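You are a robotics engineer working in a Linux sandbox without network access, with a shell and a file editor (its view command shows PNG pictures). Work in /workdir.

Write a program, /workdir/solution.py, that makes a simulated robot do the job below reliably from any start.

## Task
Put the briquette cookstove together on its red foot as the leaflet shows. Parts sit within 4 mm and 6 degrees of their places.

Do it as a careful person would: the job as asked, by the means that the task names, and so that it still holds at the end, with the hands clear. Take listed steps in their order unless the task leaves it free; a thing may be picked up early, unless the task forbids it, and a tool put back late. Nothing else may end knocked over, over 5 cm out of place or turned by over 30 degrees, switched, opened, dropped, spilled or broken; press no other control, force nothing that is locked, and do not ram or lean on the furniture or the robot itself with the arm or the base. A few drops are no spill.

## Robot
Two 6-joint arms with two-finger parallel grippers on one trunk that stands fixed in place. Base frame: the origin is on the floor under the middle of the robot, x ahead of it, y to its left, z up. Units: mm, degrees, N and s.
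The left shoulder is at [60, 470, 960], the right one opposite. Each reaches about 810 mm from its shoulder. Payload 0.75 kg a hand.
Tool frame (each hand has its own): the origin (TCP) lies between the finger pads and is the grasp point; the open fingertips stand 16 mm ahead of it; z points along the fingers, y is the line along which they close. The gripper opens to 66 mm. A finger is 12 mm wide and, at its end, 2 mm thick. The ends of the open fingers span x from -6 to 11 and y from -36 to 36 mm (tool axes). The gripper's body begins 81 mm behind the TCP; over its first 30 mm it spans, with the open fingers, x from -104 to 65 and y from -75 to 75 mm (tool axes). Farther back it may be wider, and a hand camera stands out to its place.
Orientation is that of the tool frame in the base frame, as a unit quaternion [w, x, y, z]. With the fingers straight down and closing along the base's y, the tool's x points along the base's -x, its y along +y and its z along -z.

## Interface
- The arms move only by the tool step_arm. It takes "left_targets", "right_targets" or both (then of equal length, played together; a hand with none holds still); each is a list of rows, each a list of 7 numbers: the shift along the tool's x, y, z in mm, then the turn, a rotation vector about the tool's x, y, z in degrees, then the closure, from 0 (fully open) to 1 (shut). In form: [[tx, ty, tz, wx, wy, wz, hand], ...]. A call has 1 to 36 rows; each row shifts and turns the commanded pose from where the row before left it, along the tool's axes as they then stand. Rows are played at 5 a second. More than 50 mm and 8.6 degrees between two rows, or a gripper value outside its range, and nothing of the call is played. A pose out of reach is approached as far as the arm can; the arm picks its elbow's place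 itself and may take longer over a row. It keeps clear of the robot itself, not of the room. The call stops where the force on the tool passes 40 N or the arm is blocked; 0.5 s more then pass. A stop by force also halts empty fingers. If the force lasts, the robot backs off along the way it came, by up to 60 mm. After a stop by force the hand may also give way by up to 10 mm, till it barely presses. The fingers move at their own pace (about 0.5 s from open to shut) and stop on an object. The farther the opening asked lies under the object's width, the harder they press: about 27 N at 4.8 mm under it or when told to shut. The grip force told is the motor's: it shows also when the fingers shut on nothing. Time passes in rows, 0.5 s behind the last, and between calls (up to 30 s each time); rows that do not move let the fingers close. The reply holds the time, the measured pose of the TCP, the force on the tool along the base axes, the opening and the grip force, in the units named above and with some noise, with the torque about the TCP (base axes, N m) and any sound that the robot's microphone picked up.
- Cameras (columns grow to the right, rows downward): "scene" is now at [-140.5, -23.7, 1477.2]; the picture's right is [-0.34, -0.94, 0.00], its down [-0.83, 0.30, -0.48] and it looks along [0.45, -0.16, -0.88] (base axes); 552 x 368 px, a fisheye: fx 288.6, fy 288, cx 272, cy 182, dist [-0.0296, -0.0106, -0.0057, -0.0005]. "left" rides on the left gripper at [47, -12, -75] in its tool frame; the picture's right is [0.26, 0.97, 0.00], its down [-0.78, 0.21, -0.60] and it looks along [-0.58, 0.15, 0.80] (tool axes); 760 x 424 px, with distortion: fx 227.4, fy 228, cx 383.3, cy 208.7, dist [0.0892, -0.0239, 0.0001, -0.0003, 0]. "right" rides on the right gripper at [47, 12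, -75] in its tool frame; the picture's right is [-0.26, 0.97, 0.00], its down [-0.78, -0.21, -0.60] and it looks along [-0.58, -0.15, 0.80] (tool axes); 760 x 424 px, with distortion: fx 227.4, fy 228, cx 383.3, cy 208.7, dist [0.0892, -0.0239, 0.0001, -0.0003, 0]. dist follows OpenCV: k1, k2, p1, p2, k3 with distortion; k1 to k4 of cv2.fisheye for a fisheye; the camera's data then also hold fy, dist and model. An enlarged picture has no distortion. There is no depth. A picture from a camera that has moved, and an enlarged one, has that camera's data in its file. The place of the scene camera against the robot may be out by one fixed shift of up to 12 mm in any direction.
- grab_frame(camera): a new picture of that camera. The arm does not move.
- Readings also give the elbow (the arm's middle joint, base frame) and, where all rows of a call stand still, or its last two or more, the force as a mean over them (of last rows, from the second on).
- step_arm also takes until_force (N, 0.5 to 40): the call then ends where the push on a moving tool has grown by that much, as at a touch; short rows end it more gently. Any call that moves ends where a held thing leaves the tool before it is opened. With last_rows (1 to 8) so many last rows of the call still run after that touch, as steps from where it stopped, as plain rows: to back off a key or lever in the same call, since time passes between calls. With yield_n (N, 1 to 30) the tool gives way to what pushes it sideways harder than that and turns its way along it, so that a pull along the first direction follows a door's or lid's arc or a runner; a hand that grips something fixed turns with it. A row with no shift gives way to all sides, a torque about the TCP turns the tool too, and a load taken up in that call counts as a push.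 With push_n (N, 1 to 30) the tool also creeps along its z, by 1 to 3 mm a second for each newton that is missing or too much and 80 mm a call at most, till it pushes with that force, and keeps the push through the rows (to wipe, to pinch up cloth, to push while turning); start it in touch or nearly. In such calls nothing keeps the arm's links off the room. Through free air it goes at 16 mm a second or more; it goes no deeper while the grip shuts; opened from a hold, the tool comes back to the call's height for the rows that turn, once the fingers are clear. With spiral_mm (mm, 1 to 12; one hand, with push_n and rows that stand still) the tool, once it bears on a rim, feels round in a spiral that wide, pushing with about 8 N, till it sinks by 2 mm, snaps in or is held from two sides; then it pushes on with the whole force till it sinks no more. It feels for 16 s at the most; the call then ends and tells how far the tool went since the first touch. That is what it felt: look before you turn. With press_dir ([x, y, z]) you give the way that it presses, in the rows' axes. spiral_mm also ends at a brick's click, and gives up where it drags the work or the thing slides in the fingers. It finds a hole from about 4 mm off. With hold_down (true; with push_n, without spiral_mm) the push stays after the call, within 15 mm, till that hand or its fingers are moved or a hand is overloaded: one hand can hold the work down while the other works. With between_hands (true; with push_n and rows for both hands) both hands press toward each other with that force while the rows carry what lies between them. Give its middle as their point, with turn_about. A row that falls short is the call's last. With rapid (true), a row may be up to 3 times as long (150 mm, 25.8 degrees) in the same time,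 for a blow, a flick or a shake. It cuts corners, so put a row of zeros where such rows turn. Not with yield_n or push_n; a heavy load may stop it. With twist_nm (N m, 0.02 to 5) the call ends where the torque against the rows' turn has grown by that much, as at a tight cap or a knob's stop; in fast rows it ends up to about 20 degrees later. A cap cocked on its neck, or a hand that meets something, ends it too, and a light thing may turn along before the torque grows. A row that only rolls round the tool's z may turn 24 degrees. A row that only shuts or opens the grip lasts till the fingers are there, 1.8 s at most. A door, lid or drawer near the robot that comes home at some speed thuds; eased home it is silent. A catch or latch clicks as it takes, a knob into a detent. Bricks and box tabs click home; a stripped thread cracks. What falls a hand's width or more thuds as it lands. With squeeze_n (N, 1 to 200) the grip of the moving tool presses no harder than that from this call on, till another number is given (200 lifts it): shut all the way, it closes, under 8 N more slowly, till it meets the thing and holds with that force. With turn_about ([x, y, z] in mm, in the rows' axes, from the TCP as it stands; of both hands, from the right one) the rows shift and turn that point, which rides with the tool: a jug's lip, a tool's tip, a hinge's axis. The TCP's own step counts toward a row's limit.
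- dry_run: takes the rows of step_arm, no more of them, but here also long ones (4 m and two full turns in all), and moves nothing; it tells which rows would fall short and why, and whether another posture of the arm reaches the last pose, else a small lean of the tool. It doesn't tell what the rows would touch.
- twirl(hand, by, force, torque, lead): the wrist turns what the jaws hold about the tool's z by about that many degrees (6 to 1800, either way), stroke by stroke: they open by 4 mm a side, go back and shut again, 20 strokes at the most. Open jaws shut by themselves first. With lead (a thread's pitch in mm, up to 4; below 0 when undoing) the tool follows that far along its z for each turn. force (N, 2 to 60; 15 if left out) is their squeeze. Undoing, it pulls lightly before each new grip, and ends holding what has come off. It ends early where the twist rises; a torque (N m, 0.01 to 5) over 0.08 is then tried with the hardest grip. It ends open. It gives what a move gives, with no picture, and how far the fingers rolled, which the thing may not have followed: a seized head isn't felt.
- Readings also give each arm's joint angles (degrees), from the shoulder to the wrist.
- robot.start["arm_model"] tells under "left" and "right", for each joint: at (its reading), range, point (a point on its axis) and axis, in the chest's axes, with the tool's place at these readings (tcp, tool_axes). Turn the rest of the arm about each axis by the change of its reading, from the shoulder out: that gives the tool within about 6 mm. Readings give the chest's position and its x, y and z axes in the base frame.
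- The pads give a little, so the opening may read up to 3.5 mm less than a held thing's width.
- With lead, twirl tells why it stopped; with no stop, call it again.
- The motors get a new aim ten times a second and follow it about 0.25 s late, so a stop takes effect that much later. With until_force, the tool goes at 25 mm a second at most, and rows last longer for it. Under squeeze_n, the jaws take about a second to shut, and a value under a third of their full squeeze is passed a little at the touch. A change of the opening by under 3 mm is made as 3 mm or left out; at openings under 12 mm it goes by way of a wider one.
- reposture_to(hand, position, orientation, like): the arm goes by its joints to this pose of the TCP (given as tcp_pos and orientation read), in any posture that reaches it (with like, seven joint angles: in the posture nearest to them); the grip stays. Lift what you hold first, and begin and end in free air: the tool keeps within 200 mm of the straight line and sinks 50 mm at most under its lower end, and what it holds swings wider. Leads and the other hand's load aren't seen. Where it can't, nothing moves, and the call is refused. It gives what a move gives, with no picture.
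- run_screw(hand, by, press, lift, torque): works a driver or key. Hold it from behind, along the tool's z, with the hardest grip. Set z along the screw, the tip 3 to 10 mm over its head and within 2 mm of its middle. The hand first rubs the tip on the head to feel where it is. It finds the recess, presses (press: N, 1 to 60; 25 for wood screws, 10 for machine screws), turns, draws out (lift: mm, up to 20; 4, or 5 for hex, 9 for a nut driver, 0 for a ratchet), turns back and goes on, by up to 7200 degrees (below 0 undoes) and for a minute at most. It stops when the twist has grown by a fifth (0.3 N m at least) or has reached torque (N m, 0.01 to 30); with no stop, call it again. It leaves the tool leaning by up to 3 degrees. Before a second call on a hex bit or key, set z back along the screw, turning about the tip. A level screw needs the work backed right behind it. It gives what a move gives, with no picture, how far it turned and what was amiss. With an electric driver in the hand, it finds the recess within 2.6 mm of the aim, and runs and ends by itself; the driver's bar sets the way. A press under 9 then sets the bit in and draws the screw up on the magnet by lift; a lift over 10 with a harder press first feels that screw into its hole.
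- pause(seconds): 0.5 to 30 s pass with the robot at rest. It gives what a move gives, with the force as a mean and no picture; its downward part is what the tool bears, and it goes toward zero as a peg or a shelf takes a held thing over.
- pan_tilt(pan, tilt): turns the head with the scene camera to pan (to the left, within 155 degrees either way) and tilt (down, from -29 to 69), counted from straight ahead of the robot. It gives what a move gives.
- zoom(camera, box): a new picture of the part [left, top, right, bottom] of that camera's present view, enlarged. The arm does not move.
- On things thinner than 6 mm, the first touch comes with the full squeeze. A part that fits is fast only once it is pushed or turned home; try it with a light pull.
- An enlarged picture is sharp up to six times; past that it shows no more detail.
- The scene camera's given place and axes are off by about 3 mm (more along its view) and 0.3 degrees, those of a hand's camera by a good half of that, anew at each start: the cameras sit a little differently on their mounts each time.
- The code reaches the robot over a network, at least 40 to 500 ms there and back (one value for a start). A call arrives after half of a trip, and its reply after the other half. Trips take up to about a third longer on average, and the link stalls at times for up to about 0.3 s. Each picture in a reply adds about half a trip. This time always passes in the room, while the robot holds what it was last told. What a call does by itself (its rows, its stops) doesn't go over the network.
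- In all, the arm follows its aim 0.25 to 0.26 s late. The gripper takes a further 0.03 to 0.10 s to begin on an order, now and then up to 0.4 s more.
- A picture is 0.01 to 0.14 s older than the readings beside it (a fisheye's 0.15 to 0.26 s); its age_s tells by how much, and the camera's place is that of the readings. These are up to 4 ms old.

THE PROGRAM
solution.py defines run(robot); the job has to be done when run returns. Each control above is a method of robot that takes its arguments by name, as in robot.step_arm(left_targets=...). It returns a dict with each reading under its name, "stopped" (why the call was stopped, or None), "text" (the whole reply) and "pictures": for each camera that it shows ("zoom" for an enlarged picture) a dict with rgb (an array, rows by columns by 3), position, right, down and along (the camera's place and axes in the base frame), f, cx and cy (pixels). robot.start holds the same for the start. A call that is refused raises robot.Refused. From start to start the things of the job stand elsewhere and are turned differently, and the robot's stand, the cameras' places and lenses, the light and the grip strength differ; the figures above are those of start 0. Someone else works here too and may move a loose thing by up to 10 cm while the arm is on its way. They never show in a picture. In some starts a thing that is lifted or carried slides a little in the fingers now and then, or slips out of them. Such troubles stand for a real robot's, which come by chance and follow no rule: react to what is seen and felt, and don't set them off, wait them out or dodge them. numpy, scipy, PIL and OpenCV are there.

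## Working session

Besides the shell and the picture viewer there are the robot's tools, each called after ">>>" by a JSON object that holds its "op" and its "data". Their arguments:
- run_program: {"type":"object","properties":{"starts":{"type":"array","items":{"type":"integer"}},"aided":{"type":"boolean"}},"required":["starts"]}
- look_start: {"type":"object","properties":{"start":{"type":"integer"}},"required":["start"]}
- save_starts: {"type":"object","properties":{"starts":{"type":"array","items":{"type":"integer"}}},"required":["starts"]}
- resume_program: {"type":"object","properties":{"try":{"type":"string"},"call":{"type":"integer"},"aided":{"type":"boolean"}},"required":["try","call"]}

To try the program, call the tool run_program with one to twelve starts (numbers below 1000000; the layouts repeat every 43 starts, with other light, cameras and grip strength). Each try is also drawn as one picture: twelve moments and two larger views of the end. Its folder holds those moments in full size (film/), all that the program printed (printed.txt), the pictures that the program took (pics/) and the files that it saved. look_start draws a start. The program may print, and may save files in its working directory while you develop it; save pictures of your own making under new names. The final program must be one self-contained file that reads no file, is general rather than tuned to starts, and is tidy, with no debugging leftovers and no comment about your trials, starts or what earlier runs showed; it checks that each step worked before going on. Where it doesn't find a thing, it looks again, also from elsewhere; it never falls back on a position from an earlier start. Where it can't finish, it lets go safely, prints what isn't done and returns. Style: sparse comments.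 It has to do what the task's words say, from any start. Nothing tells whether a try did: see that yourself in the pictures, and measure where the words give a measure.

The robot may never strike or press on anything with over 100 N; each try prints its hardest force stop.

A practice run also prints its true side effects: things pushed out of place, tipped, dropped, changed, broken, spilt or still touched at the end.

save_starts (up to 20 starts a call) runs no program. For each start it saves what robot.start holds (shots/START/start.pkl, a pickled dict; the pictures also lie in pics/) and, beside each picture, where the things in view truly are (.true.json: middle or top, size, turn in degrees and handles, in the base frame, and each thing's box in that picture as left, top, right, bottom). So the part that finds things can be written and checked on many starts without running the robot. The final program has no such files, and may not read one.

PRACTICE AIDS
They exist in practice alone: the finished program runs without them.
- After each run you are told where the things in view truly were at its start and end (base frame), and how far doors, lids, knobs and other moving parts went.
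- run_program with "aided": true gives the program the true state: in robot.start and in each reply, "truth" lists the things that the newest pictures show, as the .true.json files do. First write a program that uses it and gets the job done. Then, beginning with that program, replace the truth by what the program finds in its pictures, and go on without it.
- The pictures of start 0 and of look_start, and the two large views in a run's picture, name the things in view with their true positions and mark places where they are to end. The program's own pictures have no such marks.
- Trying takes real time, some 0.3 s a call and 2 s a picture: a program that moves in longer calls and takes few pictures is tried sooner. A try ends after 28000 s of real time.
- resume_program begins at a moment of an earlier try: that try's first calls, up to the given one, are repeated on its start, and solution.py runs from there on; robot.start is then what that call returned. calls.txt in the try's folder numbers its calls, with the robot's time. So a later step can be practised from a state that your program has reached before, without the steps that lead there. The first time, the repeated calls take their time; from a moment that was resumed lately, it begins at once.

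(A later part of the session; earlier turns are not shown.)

```bash
cd /workdir && wc -l src/*.py dev/hook.py && cat src/a_geom.py src/b_shapes.py
```

```text
   97 src/a_geom.py
  200 src/b_shapes.py
  352 src/c_vision.py
   49 src/d_table.py
  217 src/e_arm.py
  378 src/f_bench.py
  547 src/g_job.py
   93 dev/hook.py
 1933 total
"""Assembles the ring briquette cookstove: all parts are located by fitting their edges in the cameras' pictures."""
from collections import Counter, namedtuple
from contextlib import suppress
from itertools import product

import cv2
import numpy as np
from scipy.spatial import ConvexHull
from scipy.spatial.transform import Rotation

TABLE = 740.0
UP = np.array([0.0, 0.0, 1.0])


# ---------------------------------------------------------------- geometry

def rotvec(v):
    return cv2.Rodrigues(np.asarray(v, float).reshape(3, 1))[0]


def turn_of(R):
    return Rotation.from_matrix(R).as_rotvec()


def rot_z(deg):
    c, s = np.cos(np.radians(deg)), np.sin(np.radians(deg))
    return np.array([[c, -s, 0], [s, c, 0], [0, 0, 1.0]])


def rot_y(deg):
    c, s = np.cos(np.radians(deg)), np.sin(np.radians(deg))
    return np.array([[c, 0, s], [0, 1.0, 0], [-s, 0, c]])


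def pose(R=None, p=(0, 0, 0)):
    T = np.eye(4)
    T[:3, 3] = p
    if R is not None:
        T[:3, :3] = R
    return T


def flat(x, y, z, yaw=0.0):
    return pose(rot_z(yaw), (x, y, z))


def inv(T):
    return pose(T[:3, :3].T, -T[:3, :3].T @ T[:3, 3])


def screw(d):
    return pose(rotvec(np.radians(d[3:])), d[:3])


def unscrew(T):
    return np.r_[T[:3, 3], np.degrees(turn_of(T[:3, :3]))]


def adjoint(T):
    R = T[:3, :3]
    return np.block([[R, np.radians(np.cross(T[:3, 3], R.T).T)], [np.zeros((3, 3)), R]])


def apply(T, P):
    return np.asarray(P, float) @ T[:3, :3].T + T[:3, 3]


def shifted(T, d):
    return pose(T[:3, :3], T[:3, 3] + d)


def yaw_of(T):
    return np.degrees(np.arctan2(T[1, 0] - T[0, 1], T[0, 0] + T[1, 1]))


def lean_of(T):
    return np.degrees(np.arccos(np.clip(T[2, 2], -1, 1)))


def bearing(d):
    return np.degrees(np.arctan2(d[1], d[0]))


def polar(r, deg, z=0.0):
    return np.array([r * np.cos(np.radians(deg)), r * np.sin(np.radians(deg)), z])


def wrap(deg, period=360.0):
    return (deg + period / 2) % period - period / 2


def unit(v):
    return v / (np.linalg.norm(v, axis=-1, keepdims=True) + 1e-12)


def norm(v):
    return np.linalg.norm(v, axis=-1)


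# ---------------------------------------------------------------- shapes of the parts

BARE, BLACK, RED, WOOD, CLAY, BRASS, STEEL, ROBOT = range(8)
# Brightness, red over green and green over blue of each material, as logarithms against the table's.
TINT = np.array([[0, 0, 0], [-1.2, -0.07, -0.2], [-0.85, 0.55, -0.15], [-0.4, 0.2, 0.25], [-0.3, 0.2, 0.08],
                 [-0.5, 0.2, 0.6], [-0.15, -0.03, -0.1], [-1.4, -0.07, -0.2]])
CHANNELS = np.array([1.0, 1.6, 1.3])


class Shape:
    """Solids (tubes along z, convex blocks) with the edges that a camera can see on them. Rough ones have a margin."""

    def __init__(self, material, margin=0.0):
        self.material, self.margin = material, margin
        self.tubes, self.blocks, self.rings, self.lines, self.walls = [], [], [], [], []
        self.corners = np.zeros((0, 3))

    def tube(self, outer, inner, z0, z1, at=(0, 0), material=None, rings=None, wall=True):
        self.tubes.append((at[0], at[1], outer, inner, z0, z1, self.material if material is None else material))
        if rings is None:
            rings = [(outer, z0), (outer, z1)] + ([(inner, z1)] if inner else [])
        self.rings += [(at[0], at[1], r, z) for r, z in rings]
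        if wall:
            self.walls.append((at[0], at[1], outer, z0, z1))
        return self.enclose([polar(outer * 1.05, a, z) + [at[0], at[1], 0] for a in range(0, 360, 30) for z in (z0, z1)])

    def block(self, points, material=None):
        planes = np.unique(ConvexHull(points).equations.round(4), axis=0)
        self.blocks.append((planes, self.material if material is None else material))
        return self.enclose(points)

    def box(self, size, z0, z1, T=np.eye(4)):
        x, y = size[0] / 2, size[1] / 2
        low, high = (apply(T, [(x, y, z), (-x, y, z), (-x, -y, z), (x, -y, z)]) for z in (z0, z1))
        self.lines += list(zip(low, high))
        return self.loop(low).loop(high).block(np.vstack([low, high]))

    def slot(self, size, z, T):
        x, y = size[0] / 2, size[1] / 2
        return self.loop(apply(T, [(x, y, z), (-x, y, z), (-x, -y, z), (x, -y, z)]))

    def loop(self, points):
        points = np.array(points, float)
        self.lines += list(zip(points, np.roll(points, 1, 0)))
        return self

    def enclose(self, points):
        self.corners = np.vstack([self.corners, points])
        self.centre = (self.corners.min(0) + self.corners.max(0)) / 2
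        self.radius = norm(self.corners - self.centre).max()
        return self

    def edges(self, eye, gap):
        """Points along the edges and outlines as seen from eye, and their tangents."""
        P, D = [], []
        for x, y, r, z in self.rings:
            n = max(10, int(2 * np.pi * r / gap))
            a = (np.arange(n) + 0.5) * 2 * np.pi / n
            P.append(np.c_[x + r * np.cos(a), y + r * np.sin(a), np.full(n, z)])
            D.append(np.c_[-np.sin(a), np.cos(a), np.zeros(n)])
        lines = list(self.lines)
        for x, y, r, z0, z1 in self.walls:
            d = eye[:2] - (x, y)
            if norm(d) > r * 1.02:
                for side in (1, -1):
                    p = polar(r, bearing(d) + side * np.degrees(np.arccos(r / norm(d)))) + [x, y, 0]
                    lines.append((p + z0 * UP, p + z1 * UP))
        for a, b in lines:
            n = max(1, int(norm(b - a) / gap))
            P.append(a + (b - a) * ((np.arange(n) + 0.5) / n)[:, None])
            D.append(np.tile(unit(b - a), (n, 1)))
        return np.vstack(P), np.vstack(D)

    def cast(self, eye, rays, swell=0.0):
        """Where along each ray it first meets the shape (swollen by so much), and the material there."""
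        best, what = np.full(len(rays), np.inf), np.zeros(len(rays), int)

        def meet(t0, t1, material):
            t = np.where((t0 < t1) & (t0 > 0), t0, np.inf)
            what[t < best] = material
            np.minimum(best, t, out=best)

        dz = np.where(np.abs(rays[:, 2]) < 1e-9, 1e-9, rays[:, 2])
        aa = rays[:, 0] ** 2 + rays[:, 1] ** 2 + 1e-12
        for x, y, outer, inner, z0, z1, material in self.tubes:
            o, grow = eye[:2] - (x, y), self.margin if material == ROBOT else swell
            mid = -(rays[:, :2] @ o) / aa
            miss = o @ o - mid ** 2 * aa
            half = np.sqrt(np.maximum((outer + grow) ** 2 - miss, 0) / aa)
            za, zb = (z0 - grow - eye[2]) / dz, (z1 + grow - eye[2]) / dz
            t0, t1 = np.maximum(np.minimum(za, zb), mid - half), np.minimum(np.maximum(za, zb), mid + half)
            if inner > max(grow, 0):
                hole = np.sqrt(np.maximum((inner - grow) ** 2 - miss, 0) / aa)
                meet(t0, np.minimum(t1, mid - hole), material)
                t0 = np.maximum(t0, mid + hole)
            meet(t0, t1, material)
        for planes, material in self.blocks:
            slope, grow = rays @ planes[:, :3].T, self.margin if material == ROBOT else swell
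            slope[np.abs(slope) < 1e-9] = 1e-9
            t = (grow - planes[:, 3] - planes[:, :3] @ eye) / slope
            meet(np.where(slope < 0, t, -np.inf).max(1), np.where(slope > 0, t, np.inf).min(1), material)
        return best, what

    def distance(self, P):
        best = np.full(len(P), np.inf)
        for x, y, outer, inner, z0, z1, _ in self.tubes:
            r = np.hypot(P[:, 0] - x, P[:, 1] - y)
            a = np.maximum(r - outer, inner - r) if inner else r - outer
            b = np.maximum(z0 - P[:, 2], P[:, 2] - z1)
            best = np.minimum(best, np.where((a > 0) & (b > 0), np.hypot(a, b), np.maximum(a, b)))
        for planes, _ in self.blocks:
            best = np.minimum(best, (P @ planes[:, :3].T + planes[:, 3]).max(1))
        return best

    def skin(self, gap):
        """Points spread over the surface."""
        axes = [np.arange(a - gap / 4, b + gap, gap) for a, b in zip(self.corners.min(0), self.corners.max(0))]
        P = np.stack(np.meshgrid(*axes), -1).reshape(-1, 3)
        P = P[np.abs(self.distance(P)) < 0.6 * gap]
        for _ in range(3):
            d = self.distance(P)
            P = P - d[:, None] * unit(np.stack([self.distance(P + 0.01 * e) - d for e in np.eye(3)], 1))
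        return P


THIRDS = (0, 120, 240)
SOCKET_RADIUS, SLOT_RADIUS, RACK_PITCH = 60.2, 40.0, 48.0


def make_shapes():
    foot = Shape(RED).tube(80, 0, 0, 14.4, rings=[(80, 0.5), (80, 13.3)])
    foot.tube(34.1, 30.3, 14, 17.6, material=BLACK, rings=[(34.1, 14.7), (34.1, 17.5), (30.3, 16.8), (30.3, 15.3)], wall=False)
    grate = Shape(BLACK).tube(52, 0, 0, 5, wall=False).tube(45, 39.5, 15, 18, rings=[], wall=False)
    grate.tube(46.4, 38.1, 5, 15.7, rings=[(46.4, 5), (46.4, 15.7), (38.1, 15.4), (38.1, 5)])
    ring = Shape(BLACK).tube(45.6, 40, 0, 8.5, rings=[(45.6, 0)], wall=False)
    ring.tube(56, 18, 8.5, 13.1, rings=[(56, 8.5), (56, 13.1)]).tube(22, 18, 13.1, 31)
    for a in THIRDS:
        at = polar(SOCKET_RADIUS, a)
        foot.tube(11, 6.3, 14, 32, at, BLACK, rings=[(11, 14.7), (11, 32), (6.1, 31.3)])
        grate.tube(11.4, 4.7, 0, 4.6, at)
        T = pose(rot_z(a), polar(SLOT_RADIUS, a))
        ring.box((26.6, 12.4), 13.1, 26, T).slot((22.5, 6.4), 25.3, T)
    rest = Shape(STEEL)
    half = [(10.1, 0), (10.1, 18.5), (21, 30.3), (21, 39.7)]
    outline = np.array(half + [(-x, z) for x, z in half[::-1]])
    faces = [np.c_[outline[:, 0], np.full(8, y), outline[:, 1]] for y in (-3, 3)]
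    rest.loop(faces[0]).loop(faces[1]).lines.extend(zip(*faces))
    rest.block(np.vstack([f[1:7] for f in faces])).block(np.vstack([f[[0, 1, 6, 7]] for f in faces]))
    pillar = Shape(BRASS).tube(5.8, 0, 0, 50.7).tube(3.7, 0, 50.7, 62.3, rings=[])
    pillar.tube(2.6, 0, 62.3, 64, rings=[(2.5, 64)], wall=False)
    block = Shape(WOOD).box((55, 150), 0, 26)
    holder = Shape(WOOD).box((55, 150), 0, 10)
    for k in (-1, 0, 1):
        block.rings.append((0, k * RACK_PITCH, 7, 26))
        holder.box((32, 17.5), 10, 22, flat(0, k * RACK_PITCH, 0))
    shapes = dict(
        foot=foot, grate=grate, ring=ring, rest=rest, block=block, holder=holder,
        cup=Shape(STEEL).tube(29, 26.2, 0, 22).tube(27, 0, 0, 3, rings=[], wall=False),
        pillar=pillar,
        liner=Shape(CLAY).tube(37, 29, 0, 72),
        jacket=Shape(STEEL).tube(50, 47, 0, 100))
    for shape in shapes.values():
        shape.points = shape.skin(np.clip(shape.radius / 9, 4, 8))
    return shapes


def section(z, x0, x1, y0, y1):
    return [(x, y, z) for x in (x0, x1) for y in (y0, y1)]


TIP = np.array([3.3, 0, 17.2])


def make_finger(side):
    """Only the pointed end is true to shape; it shows as a black part does."""
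    end, neck, *stem = (np.multiply(section(*cut), (1, side, 1)) for cut in (
        (TIP[2], TIP[0] - 5, TIP[0] + 5, -0.1, 1.5), (-35, -20.3, 18.1, 5, 25.8),
        (-37, -20, 17, 6.5, 26), (-47, -25, 26, 7.5, 33), (-54, -26, 24.5, 8.2, 33), (-59, -23, 18, 8.7, 33),
        (-60, -23, 18, 8.7, 31), (-81, -23, 18, 8.7, 31)))
    finger = Shape(BLACK, 2.0).block(np.vstack([end, neck])).loop(end[[0, 1, 3, 2]])
    finger.lines += zip(end, neck)
    finger.points = np.vstack([end, neck, finger.skin(4), Shape(ROBOT).block(np.vstack(stem[:4])).skin(9)])
    return finger.block(np.vstack(stem[:4]), ROBOT).block(np.vstack(stem[4:]), ROBOT)


def make_palm(side):
    palm = Shape(ROBOT, 8.0)
    for z0, z1, *rest in ((-81, -113, -24, 24, -78, 78), (-113, -220, -30, 30, -30, 30), (-88, -140, -106, -58, -23, 23),
                          (-115, -145, -60, -30, -15, 15), (-72, -100, 42, 67, *sorted((-side * 2, -side * 26)))):
        palm.block(np.array(section(z0, *rest) + section(z1, *rest)))
    palm.points = np.vstack([palm.corners, palm.skin(16)])
    return palm


def make_link(length, radius):
    link = Shape(ROBOT, 12.0).tube(radius, 0, -20, length + 20)
    link.points = link.skin(30)
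    return link
```

```bash
cd /workdir && cat src/c_vision.py src/d_table.py
```

```text
# ---------------------------------------------------------------- pictures and pose fitting

class Node:
    """A frame that rides on its parent, with or without a shape."""

    def __init__(self, name, T=np.eye(4), parent=None, shape=None):
        self.name, self.T, self.parent, self.shape = name, T.copy(), parent, shape
        self.at = None

    def world(self):
        return self.parent.world() @ self.T if self.parent else self.T

    def rides_on(self, other):
        return self is other or (self.parent is not None and self.parent.rides_on(other))

    def nudge(self, d):
        self.T = self.T @ screw(d)


class Belief:
    """The joint covariance of all that is estimated. A frame counts six: mm and degrees about its own axes."""

    def __init__(self):
        self.cov, self.items = np.zeros((0, 0)), []

    def add(self, item, spread):
        item.at = slice(len(self.cov), len(self.cov) + len(spread))
        self.cov = np.pad(self.cov, (0, len(spread)))
        self.items.append(item)
        self.loosen(item, spread)
        return item

    def loosen(self, item, spread, frame=None):
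        root = np.diag(spread) if frame is None else adjoint(inv(item.world()) @ frame) * spread
        self.cov[item.at, item.at] += root @ root.T

    def stir(self, node, shift, turn):
        """Allows for a slide and a turn on the level."""
        self.loosen(node, (shift, shift, 0, 0, 0, turn), pose(p=apply(node.world(), node.shape.centre)))

    def reset(self, node, T, parent, spread=(0,) * 6):
        node.T, node.parent = T.copy(), parent
        self.cov[node.at] = self.cov[:, node.at] = 0
        self.loosen(node, spread)

    def twist(self, node, frame):
        """How the node moves with each estimated quantity, told in the given frame."""
        G = np.zeros((6, len(self.cov)))
        while node:
            if node.at:
                G[:, node.at] += adjoint(inv(frame) @ node.world())
            node = node.parent
        return G

    def between(self, node, other, frame=None):
        frame = node.world() if frame is None else frame
        return self.twist(node, frame) - self.twist(other, frame)

    def spread(self, node, other):
        G = self.between(node, other)
        return np.sqrt(np.maximum(np.diag(G @ self.cov @ G.T), 0))

    def replace(self, node, G):
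        self.cov[node.at] = G @ self.cov
        self.cov[:, node.at] = self.cov @ G.T

    def attach(self, node, parent):
        self.replace(node, self.between(node, parent))
        node.T, node.parent = inv(parent.world()) @ node.world() if parent else node.world(), parent

    def state(self):
        return self.cov.copy(), [dict(vars(item)) for item in self.items]

    def restore(self, state):
        self.cov = state[0].copy()
        for item, values in zip(self.items, state[1]):
            vars(item).update(values)

    def nudge(self, x):
        for item in self.items:
            item.nudge(x[item.at])


def camera_pose(pic):
    u, _, v = np.linalg.svd(np.c_[pic['right'], pic['down'], pic['along']])
    return pose(u @ v, pic['position'])


class View:
    """A picture and the frame of the camera that took it."""

    def __init__(self, pic, camera):
        self.pic, self.camera, self.f = pic, camera, pic['f']
        self.size = np.array(pic['rgb'].shape[1::-1])
        c = np.log(cv2.GaussianBlur(pic['rgb'].astype(np.float32), (0, 0), 0.7) + 14)
        self.tint = np.dstack([c.mean(2), c[..., 0] - c[..., 1], c[..., 1] - c[..., 2]]) * np.float32(CHANNELS)
        self.blurs = {}

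    def blurred(self, blur):
        if blur not in self.blurs:
            self.blurs[blur] = cv2.GaussianBlur(self.tint, (0, 0), 0.7 * blur)
        return self.blurs[blur]

    def pixels(self, X):
        pic = self.pic
        z = np.maximum(X[..., 2], 1e-3)
        a, b = X[..., 0] / z, X[..., 1] / z
        if pic.get('model') == 'fisheye':
            r = np.hypot(a, b) + 1e-9
            t = np.arctan(r)
            g = t * np.polyval([*pic['dist'][::-1], 1], t * t) / r
            a, b = a * g, b * g
        elif 'dist' in pic:
            k1, k2, p1, p2, k3 = pic['dist']
            r2 = np.minimum(a * a + b * b, 3.6)
            g = 1 + k1 * r2 + k2 * r2 ** 2 + k3 * r2 ** 3
            a, b = a * g + 2 * p1 * a * b + p2 * (r2 + 2 * a * a), b * g + p1 * (r2 + 2 * b * b) + 2 * p2 * a * b
        return np.stack([pic['cx'] + self.f * a, pic['cy'] + pic.get('fy', self.f) * b], -1)

    def project(self, P):
        return self.pixels(apply(inv(self.camera.world()), P))

    def inside(self, uv, border=3):
        return ((uv > border) & (uv < self.size - 1 - border)).all(-1)

    def sample(self, uv, image=None):
        uv = uv.astype(np.float32)
        return cv2.remap(self.tint if image is None else image, uv[..., 0], uv[..., 1], cv2.INTER_LINEAR,
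                         borderMode=cv2.BORDER_REPLICATE)


def first_hit(bodies, eye, rays, swell):
    best, what, who = np.full(len(rays), np.inf), np.zeros(len(rays), int), np.full(len(rays), None)
    for body in bodies:
        T = inv(body.world())
        o, d = apply(T, eye), rays @ T[:3, :3].T
        to = body.shape.centre - o
        near = np.flatnonzero(to @ to - np.maximum(d @ to, 0) ** 2 < (body.shape.radius + body.shape.margin + 1) ** 2)
        if len(near):
            t, material = body.shape.cast(o, d[near], swell)
            nearer = t < best[near]
            best[near[nearer]], what[near[nearer]], who[near[nearer]] = t[nearer], material[nearer], body
    return best, what, who


class Trace:
    """The edge points of one body that a view should show, with the change of colour expected across each."""

    def __init__(self, view, body, others, count=260):
        self.view, self.body = view, body
        W, C, shape = body.world(), view.camera.world(), body.shape
        eye = C[:3, 3]
        self.scale = view.f / max(apply(inv(C), apply(W, shape.centre))[2], 0.5 * norm(apply(W, shape.centre) - eye))
        P, D = shape.edges(apply(inv(W), eye), max(3.0 / self.scale, shape.radius * 12 / count))
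        X, along = apply(W, P), D @ W[:3, :3].T
        rays, depth = unit(X - eye), norm(X - eye)
        across = np.cross(rays, along)
        keep = view.inside(view.project(X)) & (rays @ C[:3, 2] > 0.4) & (norm(across) > 0.25)
        P, D, X, rays, depth, across = (a[keep] for a in (P, D, X, rays, depth, unit(across)))
        keep = first_hit(others, eye, rays, -0.35)[0] > depth - 0.5
        P, D, X, depth, across = (a[keep] for a in (P, D, X, depth, across))
        step = across * max(0.9, 1.2 / self.scale)
        sides = [first_hit(others, eye, unit(X + s * step - eye), 0.0) for s in (1, -1)]
        keep = np.all([(t > depth - np.where(who == body, 24, 7)) & (m != ROBOT) for t, m, who in sides], 0)
        ma, mb = sides[0][1], sides[1][1]
        self.P, self.D, self.across = P[keep], D[keep], (across @ W[:3, :3])[keep]
        ma, mb = ma[keep], mb[keep]
        change = (TINT[ma] - TINT[mb]) * CHANNELS
        self.signed = (norm(change) > 0.3) & ((ma != STEEL) & (mb != STEEL) | (norm(change) > 0.9))
        self.change = unit(change)
        self.outline = (ma != mb) | (shape.material == STEEL)
        self.place()

    def place(self):
        T = inv(self.view.camera.world()) @ self.body.world()
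        self.X = apply(T, self.P)
        self.uv = self.view.pixels(self.X)
        self.t = unit(self.view.pixels(apply(T, self.P + 0.2 * self.D)) - self.uv)
        n = self.t[:, ::-1] * (1, -1)
        side = self.view.pixels(apply(T, self.P + 0.2 * self.across)) - self.uv
        self.n = n * np.where((n * side).sum(1) < 0, -1, 1)[:, None]

    def jacobian(self):
        """How each point moves in the picture as the body shifts and turns."""
        R = self.view.camera.world()[:3, :3].T @ self.body.world()[:3, :3]
        slope = np.stack([self.view.pixels(self.X + 0.1 * e) - self.uv for e in R.T], 2) * 10
        return np.concatenate([slope, np.radians(np.cross(self.P[:, None], slope))], 2)

    def agreement(self, uv, blur):
        """For each of several placings of the points, how much of an edge the blurred picture has there."""
        d, image = self.n[:, None] * 1.2 * blur, self.view.blurred(blur)
        r = self.response(self.view.sample(uv + d, image) - self.view.sample(uv - d, image))
        return np.where(self.outline, 1.0, 0.4) @ np.tanh(r / np.where(self.signed, 0.3, 0.15)[:, None])

    def response(self, g):
        signed = np.einsum('n...c,nc->n...', g, self.change)
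        shape = (-1,) + (1,) * (signed.ndim - 1)
        return np.where(self.signed.reshape(shape), signed, norm(g))

    def match(self, reach):
        """Finds the picture's edge along each normal, within reach pixels."""
        self.place()
        n = int(np.ceil(reach)) + 2
        s = np.arange(-n, n + 1.0)
        uv = self.uv[:, None] + s[:, None] * self.n[:, None]
        profile = sum(self.view.sample(uv + k * self.t[:, None]) for k in (-1.5, 0, 1.5)) / 3
        r = self.response(profile[:, 2:] - profile[:, :-2])
        a, b, c, s = r[:, :-2], r[:, 1:-1], r[:, 2:], s[2:-2]
        worth = np.where((b >= a) & (b > c), np.sqrt(np.clip(b, 0, 0.6)), 0) * np.exp(-0.7 * (s / reach) ** 2)
        k = worth.argmax(1)
        i = np.arange(len(k))
        a, b, c = a[i, k], b[i, k], c[i, k]
        self.offset = s[k] + np.clip((a - c) / (2 * np.minimum(a - 2 * b + c, -1e-6)), -0.5, 0.5)
        self.strength = np.clip((b - 0.03) / 0.12, 0, 1) * (worth[i, k] > 0)
        self.found = self.uv + self.offset[:, None] * self.n

    def detail(self):
        """For each point, how clear an edge lies right on it."""
        close = max(1.5, 0.6 * self.scale)
        self.match(close)
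        return self.strength * (np.abs(self.offset) < close)

    def confirmed(self, tolerance):
        """Which of the points have an edge close by."""
        close = max(1.2, tolerance * self.scale)
        self.match(close)
        return (np.abs(self.offset) < close) & (self.strength > 0.15)

    def leverage(self):
        """How far each point moves across its edge as the body shifts and turns."""
        return np.einsum('nik,ni->nk', self.jacobian(), self.n)


def traces_of(views, bodies, others, count=260):
    traces = []
    for view in views:
        C = view.camera.world()
        for body in bodies:
            X = apply(inv(C) @ body.world(), body.shape.centre)
            slack = view.f * body.shape.radius / max(X[2], 1)
            if X[2] > 10 and view.inside(view.pixels(X), -slack):
                traces.append(Trace(view, body, others, count))
    return [t for t in traces if len(t.P) >= 4]


class Fit:
    """Moves what is believed, as far as its covariance allows, until the bodies' edges lie on those in the views."""

    def __init__(self, belief, views, bodies, others):
        self.belief, self.views, self.bodies, self.others = belief, views, bodies, others
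        size, axes = np.linalg.eigh(belief.cov)
        self.root = axes[:, size > 1e-8] * np.sqrt(size[size > 1e-8])
        self.before = belief.state()
        self.x = np.zeros(self.root.shape[1])
        self.H = np.eye(len(self.x))
        self.traces, self.merit, self.missed = [], 0.0, []

    def undo(self):
        self.after = self.belief.state()
        self.belief.restore(self.before)
        return self

    def adopt(self):
        self.belief.restore(self.after)
        self.belief.cov = self.root @ np.linalg.solve(self.H, self.root.T)
        return self

    def move(self, dx):
        self.x = self.x + dx
        self.belief.nudge(self.root @ dx)

    def trace(self, count):
        self.traces = traces_of(self.views, self.bodies, self.others, count)
        for t in self.traces:
            t.G = self.belief.between(t.body, t.view.camera) @ self.root

    def step(self, reach):
        H, g = np.eye(len(self.x)), -self.x
        for t in self.traces:
            t.place()
            r = ((t.found - t.uv) * t.n).sum(1)
            gate = max(0.7 + reach / 3, 0.7 * reach * t.scale)
            noise = np.hypot(0.5, 0.25 * t.scale) * np.sqrt(1 + len(r) / 40)
            w = t.strength * np.where(t.outline, 1, 0.5) / (1 + (r / gate) ** 2) ** 2 / noise ** 2
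            J = t.leverage()
            known = J.T @ (J * w[:, None])
            damp = t.G.T @ np.linalg.inv(np.eye(6) + known * 0.12 ** 2)
            H, g = H + damp @ known @ t.G, g + damp @ J.T @ (w * r)
        self.H = H
        self.move(np.linalg.solve(H, g))

    def search(self, tries=2500):
        """A wide search over what is believed possible, from blurred to sharp."""
        self.trace(90)
        if not self.traces:
            return self
        rng = np.random.default_rng(0)
        Js = [t.jacobian() @ t.G for t in self.traces]
        count = sum(len(J) for J in Js)
        size, axes = np.linalg.eigh(sum(np.einsum('nik,nil->kl', J, J) for J in Js) / count)
        axes = axes[:, size > min(0.5, 0.1 * size.max())]
        Js = [J @ axes for J in Js]
        swing = {v: np.sqrt(np.concatenate([(J ** 2).sum((1, 2)) for t, J in zip(self.traces, Js) if t.view is v]).mean())
                 for v in {t.view for t in self.traces}}
        x = rng.normal(size=(tries, axes.shape[1])) * 1.3
        x[0] = 0
        for level in (0.16, 0.11, 0.075, 0.05, 0.03):
            score, H = 0, np.eye(x.shape[1])
            for t, J in zip(self.traces, Js):
                blur = max(1, round(level * swing[t.view]))
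                score = score + t.agreement((t.uv[..., None] + J @ x.T).transpose(0, 2, 1), blur) / count
                H += np.einsum('nik,nil->kl', J, J) * 3 / (count * blur ** 2)
            best = x[np.argsort(0.003 * (x ** 2).sum(1) - score)[:tries // 60]]
            x = np.repeat(best, 24, 0)
            x = np.vstack([best, x + rng.multivariate_normal(0 * x[0], np.linalg.inv(H), len(x))])
        self.move(axes @ x[0])
        return self

    def refine(self, reaches=(4, 2.5, 1.5, 1)):
        """Reaches are in mm at the body."""
        for reach in reaches:
            self.trace(260)
            for _ in range(2):
                for t in self.traces:
                    t.match(max(1.6 + reach / 2, reach * t.scale))
                self.step(reach)
                self.step(reach)
        return self

    def support(self, body=None, tolerance=0.9):
        """The share of the outline that the pictures confirm, and the number of points behind it."""
        good = np.concatenate([[], *(t.confirmed(tolerance)[t.outline] for t in self.traces if body in (None, t.body))])
        return good.sum() / max(len(good), 1), len(good)

    def firmness(self, body):
        """The same share for that motion of the body which the pictures rule out the least."""
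        sure = told = np.diag(np.repeat([1, np.radians(body.shape.radius) ** 2], 3))
        for t in self.traces:
            if t.body is body:
                good, J = t.confirmed(0.9), t.leverage() * np.where(t.outline, 1, 0.5)[:, None] / t.scale
                sure, told = sure + J[good].T @ J[good], told + J.T @ J
        return np.linalg.eigvals(np.linalg.solve(told, sure)).real.min()

    def confirms(self, body):
        share, count = self.support(body)
        return share > 0.55 and count >= 10

    def refutes(self, body, tolerance=0.9):
        share, count = self.support(body, tolerance)
        return share < 0.45 and count >= 20


# ---------------------------------------------------------------- finding things on the table

class TableMap:
    """A picture laid flat on the table, as differences from the bare table's colour."""
    CELL = 4.0

    def __init__(self, view, solids):
        self.view = view
        self.xy = np.stack(np.meshgrid(np.arange(160, 860, self.CELL), np.arange(-760, 760, self.CELL), indexing='ij'), -1)
        x, y = self.xy.transpose(2, 0, 1)
        tint, seen = self.layer(0, solids)
        middle = seen & (x > 380) & (x < 720) & (np.abs(y) < 560)
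        terms = np.stack([(x / 500) ** i * (y / 500) ** j for i in range(3) for j in range(3 - i)], -1)
        self.bare = np.median(tint[middle], 0)
        for limit in (0.25, 0.15, 0.1):
            clean = middle & (norm(tint - self.bare) < limit)
            self.bare = terms @ np.linalg.lstsq(terms[clean], tint[clean], rcond=None)[0]
        self.clear = norm(tint - self.bare) < 0.25
        self.edge = x[(self.clear[:, np.abs(y[0]) < 450].mean(1) > 0.5).argmax(), 0] + 8

    def is_bare(self, spot, radius):
        return self.clear[norm(self.xy - spot) < radius].mean() > 0.9

    def layer(self, height, solids):
        """The colours at that height over the table, and where no known solid is in the line of sight."""
        P, eye = np.dstack([self.xy, np.full(self.xy.shape[:2], TABLE + height)]), self.view.camera.world()[:3, 3]
        uv, free = self.view.project(P), np.isinf(first_hit(solids, eye, unit(P - eye).reshape(-1, 3), 3.0)[0])
        return self.view.sample(uv), self.view.inside(uv) & free.reshape(P.shape[:2])

    def spots(self, material, radius, height, solids, edge, count=8):
        """The likeliest places of a thing of that colour and size."""
        tint, seen = self.layer(height, solids)
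        change = ((tint - self.bare) * (seen & (self.xy[..., 0] > edge))[..., None]).astype(np.float32)
        differs = np.minimum(norm(change) / 0.3, 1)
        n = int(radius / self.CELL) + 6
        r = np.hypot(*np.mgrid[-n:n + 1, -n:n + 1]) * self.CELL
        disc, around = r <= radius, (r > radius + 8) & (r < radius + 22)
        colour = cv2.filter2D(change, -1, disc / disc.sum())
        score = cv2.filter2D(differs, -1, disc / disc.sum() - 0.6 * around / around.sum())
        wanted = TINT[material] * CHANNELS
        score -= 0.3 * norm(colour - wanted) / norm(wanted).clip(0.7)
        found = []
        for _ in range(count):
            spot = self.xy[np.unravel_index(score.argmax(), score.shape)]
            score[norm(self.xy - spot) < max(radius, 30)] = -np.inf
            found.append(spot)
        return found
```

```bash
cd /workdir && cat src/e_arm.py
```

```text
# ---------------------------------------------------------------- the arms

class Trouble(Exception):
    """A step that did not work out."""


UPPER, FORE, WRIST, BEND = 305.9, 300.0, 199.8, 11.23
LOWEST, HIGHEST = np.array([-170, -100, 24, -165, 14, -168]), np.array([170, 68, 170, 165, 120, 168])
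PLAY = np.array([0.13, 1.2, 0.24, 0.1, 0.08, 0.1])
OPEN = 66.0


def tool(p, heading, tilt):
    """Fingers down, closing level, and leant by tilt so that they point towards the heading."""
    return pose(rot_z(heading) @ rot_y(180 - tilt), p)


class Arm:
    """One arm. Its joint offsets and the shift of its base are learnt from what its camera sees."""

    def __init__(self, robot, belief, side):
        start = robot.start
        self.robot, self.belief, self.side, self.name = robot, belief, side, 'left' if side > 0 else 'right'
        self.shoulder = np.add(start['chest position'], (60, 470 * side, 0))
        self.error = np.zeros(9)
        belief.add(self, (1.3, 0.5, 0.5, 3.5, 2.5, 2, 7, 5, 2))
        self.commanded = self.pose_in(start)
        self.q = self.inverse(self.commanded)
        self.hand = belief.add(Node('hand', self.commanded), (0.6, 0.6, 0.6, 0.2, 0.2, 0.2))
        G = belief.twist(self.hand, self.hand.T)
        G[:, self.at] = self.sensitivity(self.q)
        belief.replace(self.hand, G)
        self.mount = inv(self.commanded) @ camera_pose(start['pictures'][self.name])
        self.camera = belief.add(Node(self.name, self.mount, self.hand), (1.4, 1.4, 2.2, 0.25, 0.25, 0.25))
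        self.shapes = make_finger(1), make_finger(-1), make_palm(side), make_link(FORE, 38), make_link(UPPER, 38)
        self.lag, self.heading = np.array([0, -0.7, 0.2, 0, -0.2, 0]), np.zeros(6)
        self.free_lag = self.lag
        self.opening = self.asked = start[self.name + '_opening']
        self.held = self.grip = self.taken = None

    def nudge(self, d):
        self.error = self.error + d

    def pose_in(self, reply):
        w, x, y, z = reply[self.name + '_orientation']
        return pose(Rotation.from_quat([x, y, z, w]).as_matrix(), reply[self.name + '_tcp_pos'])

    def frames(self, q):
        upper = pose(rot_z(q[0]) @ rot_y(q[1] + BEND), self.shoulder)
        fore = pose(rot_z(q[0]) @ rot_y(q[1] + q[2]), apply(upper, UPPER * UP))
        R = fore[:3, :3] @ rot_z(q[3]) @ rot_y(q[4]) @ rot_z(q[5])
        return pose(R, apply(fore, FORE * UP) + WRIST * R[:, 2]), fore, upper

    def inverse(self, T):
        d = T[:3, 3] - WRIST * T[:3, 2] - self.shoulder
        span = norm(d)
        if not 20 < span < UPPER + FORE:
            return None
        rise = np.degrees(np.arctan2(norm(d[:2]), d[2]))
        upper = rise - np.degrees(np.arccos((UPPER ** 2 + span ** 2 - FORE ** 2) / (2 * UPPER * span)))
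        fore = rise + np.degrees(np.arccos((FORE ** 2 + span ** 2 - UPPER ** 2) / (2 * FORE * span)))
        M = (rot_z(bearing(d)) @ rot_y(fore)).T @ T[:3, :3]
        return np.array([bearing(d), upper - BEND, fore - upper + BEND, bearing(M[:, 2]), lean_of(M), bearing((-M[2, 0], M[2, 1]))])

    def model(self, q):
        return shifted(self.frames(q + self.error[:6])[0], self.error[6:])

    def sensitivity(self, q):
        back = inv(self.model(q))
        turns = [unscrew(back @ self.model(q + 0.1 * e)) * 10 for e in np.eye(6)]
        return np.c_[np.transpose(turns), np.vstack([back[:3, :3], np.zeros((3, 3))])]

    def joints_for(self, T):
        """The joint readings at which the hand is truly at T, or None."""
        residual = inv(self.model(self.q)) @ self.hand.T
        q = self.inverse(shifted(T @ inv(residual), -self.error[6:]))
        if q is not None:
            q = q - self.error[:6]
            if ((q > LOWEST) & (q < HIGHEST)).all():
                return q

    def strain(self, T):
        """How awkward the posture for T is: little when easy, infinite when out of reach."""
        q = self.joints_for(T)
        if q is None:
            return np.inf
        over = np.maximum([(52 - q[2]) / 14, (38 - q[4]) / 12, (abs(q[3]) - 50) / 40, (abs(q[5]) - 110) / 30, (q[2] - 150) / 10], 0)
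        return (over ** 2).sum() + (q[5] / 200) ** 2

    def bodies(self, T=None, opening=None):
        """The arm's own solids, as it is or as it would be at T."""
        q = self.q if T is None else self.joints_for(T)
        return self.bodies_at(q, self.hand if T is None else Node('hand', T), self.opening if opening is None else opening)

    def bodies_at(self, q, hand, opening):
        _, fore, upper = self.frames(q)
        frames = flat(0, opening / 2, 0), flat(0, -opening / 2, 0), np.eye(4), fore, upper
        return [Node(self.name, *body) for body in zip(frames, (hand, hand, hand, None, None), self.shapes)]

    def follow(self, reading):
        """Carries the hand's estimated pose over to a new reading."""
        q = self.inverse(reading)
        if q is None:
            raise Trouble('the %s arm is at full stretch' % self.name)
        old, new = self.model(self.q), self.model(q)
        step = unscrew(inv(old) @ new)
        way = norm(step[:3]) + 3 * norm(step[3:])
        kept = np.exp(-way / 200)
        G = kept * self.belief.twist(self.hand, self.hand.T)
        G[:, self.at] = self.sensitivity(q) - kept * self.sensitivity(self.q)
        self.belief.replace(self.hand, G)
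        self.belief.loosen(self.hand, np.repeat([0.8, 0.25], 3) * np.sqrt(1 - kept ** 2 + 0.03 * min(way, 2)))
        self.hand.T, self.q = new @ screw(kept * unscrew(inv(old) @ self.hand.T)), q

    def take(self, reply):
        self.follow(self.pose_in(reply))
        self.opening = reply[self.name + '_opening']
        self.force = np.array(reply[self.name + '_wrist_force'])

    def send(self, rows):
        closure = max(1 - self.asked / OPEN, 0.0)
        for i in range(0, len(rows), 36):
            batch = [[*map(float, row), closure] for row in rows[i:i + 36]]
            reply = self.robot.step_arm(**{self.name + '_targets': batch})
            self.take(reply)
            if reply['stopped']:
                self.commanded = self.pose_in(reply)
                raise Trouble('the %s arm was %s' % (self.name, reply['stopped']))

    def rows_to(self, T):
        step = unscrew(inv(self.commanded) @ T)
        n = int(max(norm(step[:3]) / 48, norm(step[3:]) / 8.4)) + 1
        self.commanded = T
        return [np.r_[rotvec(np.radians(step[3:]) * i / n).T @ step[:3], step[3:]] / n for i in range(n)]

    def play(self, way, pace=30.0):
        """Moves through the joint readings of way, pace mm a row, leading each joint by its play and its learnt lag."""
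        rows, q = [], self.q
        for goal in way:
            length = norm(self.model(goal)[:3, 3] - self.model(q)[:3, 3])
            n = int(max(length, 7 * np.abs(goal - q).max()) / pace) + 1
            self.heading = np.clip(self.heading + (goal - q) / 0.06, -1, 1)
            for point in np.linspace(q, goal, n + 1)[1:]:
                rows += self.rows_to(self.frames(point + self.lag + PLAY * self.heading)[0])
            q = goal
        self.send(rows + [np.zeros(6)])
        self.lag = self.lag + 0.7 * np.clip(q - self.q, -1.5, 1.5)

    def reach(self, T):
        q = self.joints_for(T)
        if q is None:
            raise Trouble('a place is out of the %s arm\'s reach' % self.name)
        return q

    def straight(self, T, pace=12.0):
        start = self.hand.T
        step = unscrew(inv(start) @ T)
        n = int(norm(step[:3]) / 15) + 1
        self.play([self.reach(start @ screw(step * (i + 1) / n)) for i in range(n)], pace)

    def lift(self, height):
        """Goes straight up, and on till the sag under a load is made good."""
        goal = shifted(self.hand.T, UP * height)
        for _ in range(3):
            self.straight(goal)
            if self.miss(goal)[2] > -7:
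                break
        self.free_lag = self.lag

    def ease(self, T, point=(0, 0, 0)):
        """A short step that brings a point of the hand to its place, sparing the shoulder a reversal through its play."""
        goal = self.reach(T)
        back = self.q[1] - goal[1]
        if 0 < back < 0.6:
            J = adjoint(inv(pose(T[:3, :3].T, point))) @ self.sensitivity(goal)[:, :6] * np.c_[[3, 3, 0.5, 1.5, 1.5, 1.5]]
            goal = goal + back * np.insert(np.linalg.lstsq(np.delete(J, 1, 1), -J[:, 1], rcond=None)[0], 1, 1)
        self.play([goal], 8.0)

    def miss(self, T, point=(0, 0, 0)):
        return apply(self.hand.T, point) - apply(T, point)

    def descend(self, T, tolerance, point=(0, 0, 0), stride=12.0):
        """Comes down to T in ever shorter steps, then corrects until the point is within tolerance."""
        for _ in range(int(self.miss(T, point)[2] / stride) + 5):
            height = self.miss(T, point)[2]
            self.ease(shifted(T, UP * (max(height - stride, height / 3) if height > 6 else 0)), point)
            if norm(self.miss(T, point) * (1, 1, 0.5)) < tolerance:
                return

    def wiggle(self, radius):
        """Leads the hand once round a small level circle."""
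        start = self.commanded
        way = [shifted(start, polar(radius, a)) for a in range(0, 361, 45)] + [start, start]
        self.send([row for T in way for row in self.rows_to(T)])

    def relax(self):
        """Takes off whatever push the hand bears on things with."""
        self.heading, self.lag = np.zeros(6), self.free_lag
        self.play([self.q])
        self.lag = self.free_lag

    def fingers(self, opening):
        self.asked = opening
        self.send([np.zeros(6)] * 3)

    def is_gripping(self):
        return max(self.grip.width - 4.5, 1.0) < self.opening < self.grip.width + 4

    def is_empty(self):
        return self.opening < 0.8

    def overlap(self):
        """The share of the pads' span that is still on the held part."""
        slid = apply(inv(self.held.T), TIP)[2] - apply(inv(self.taken), TIP)[2]
        return 1 - slid / (self.grip.top - self.grip.low)
```

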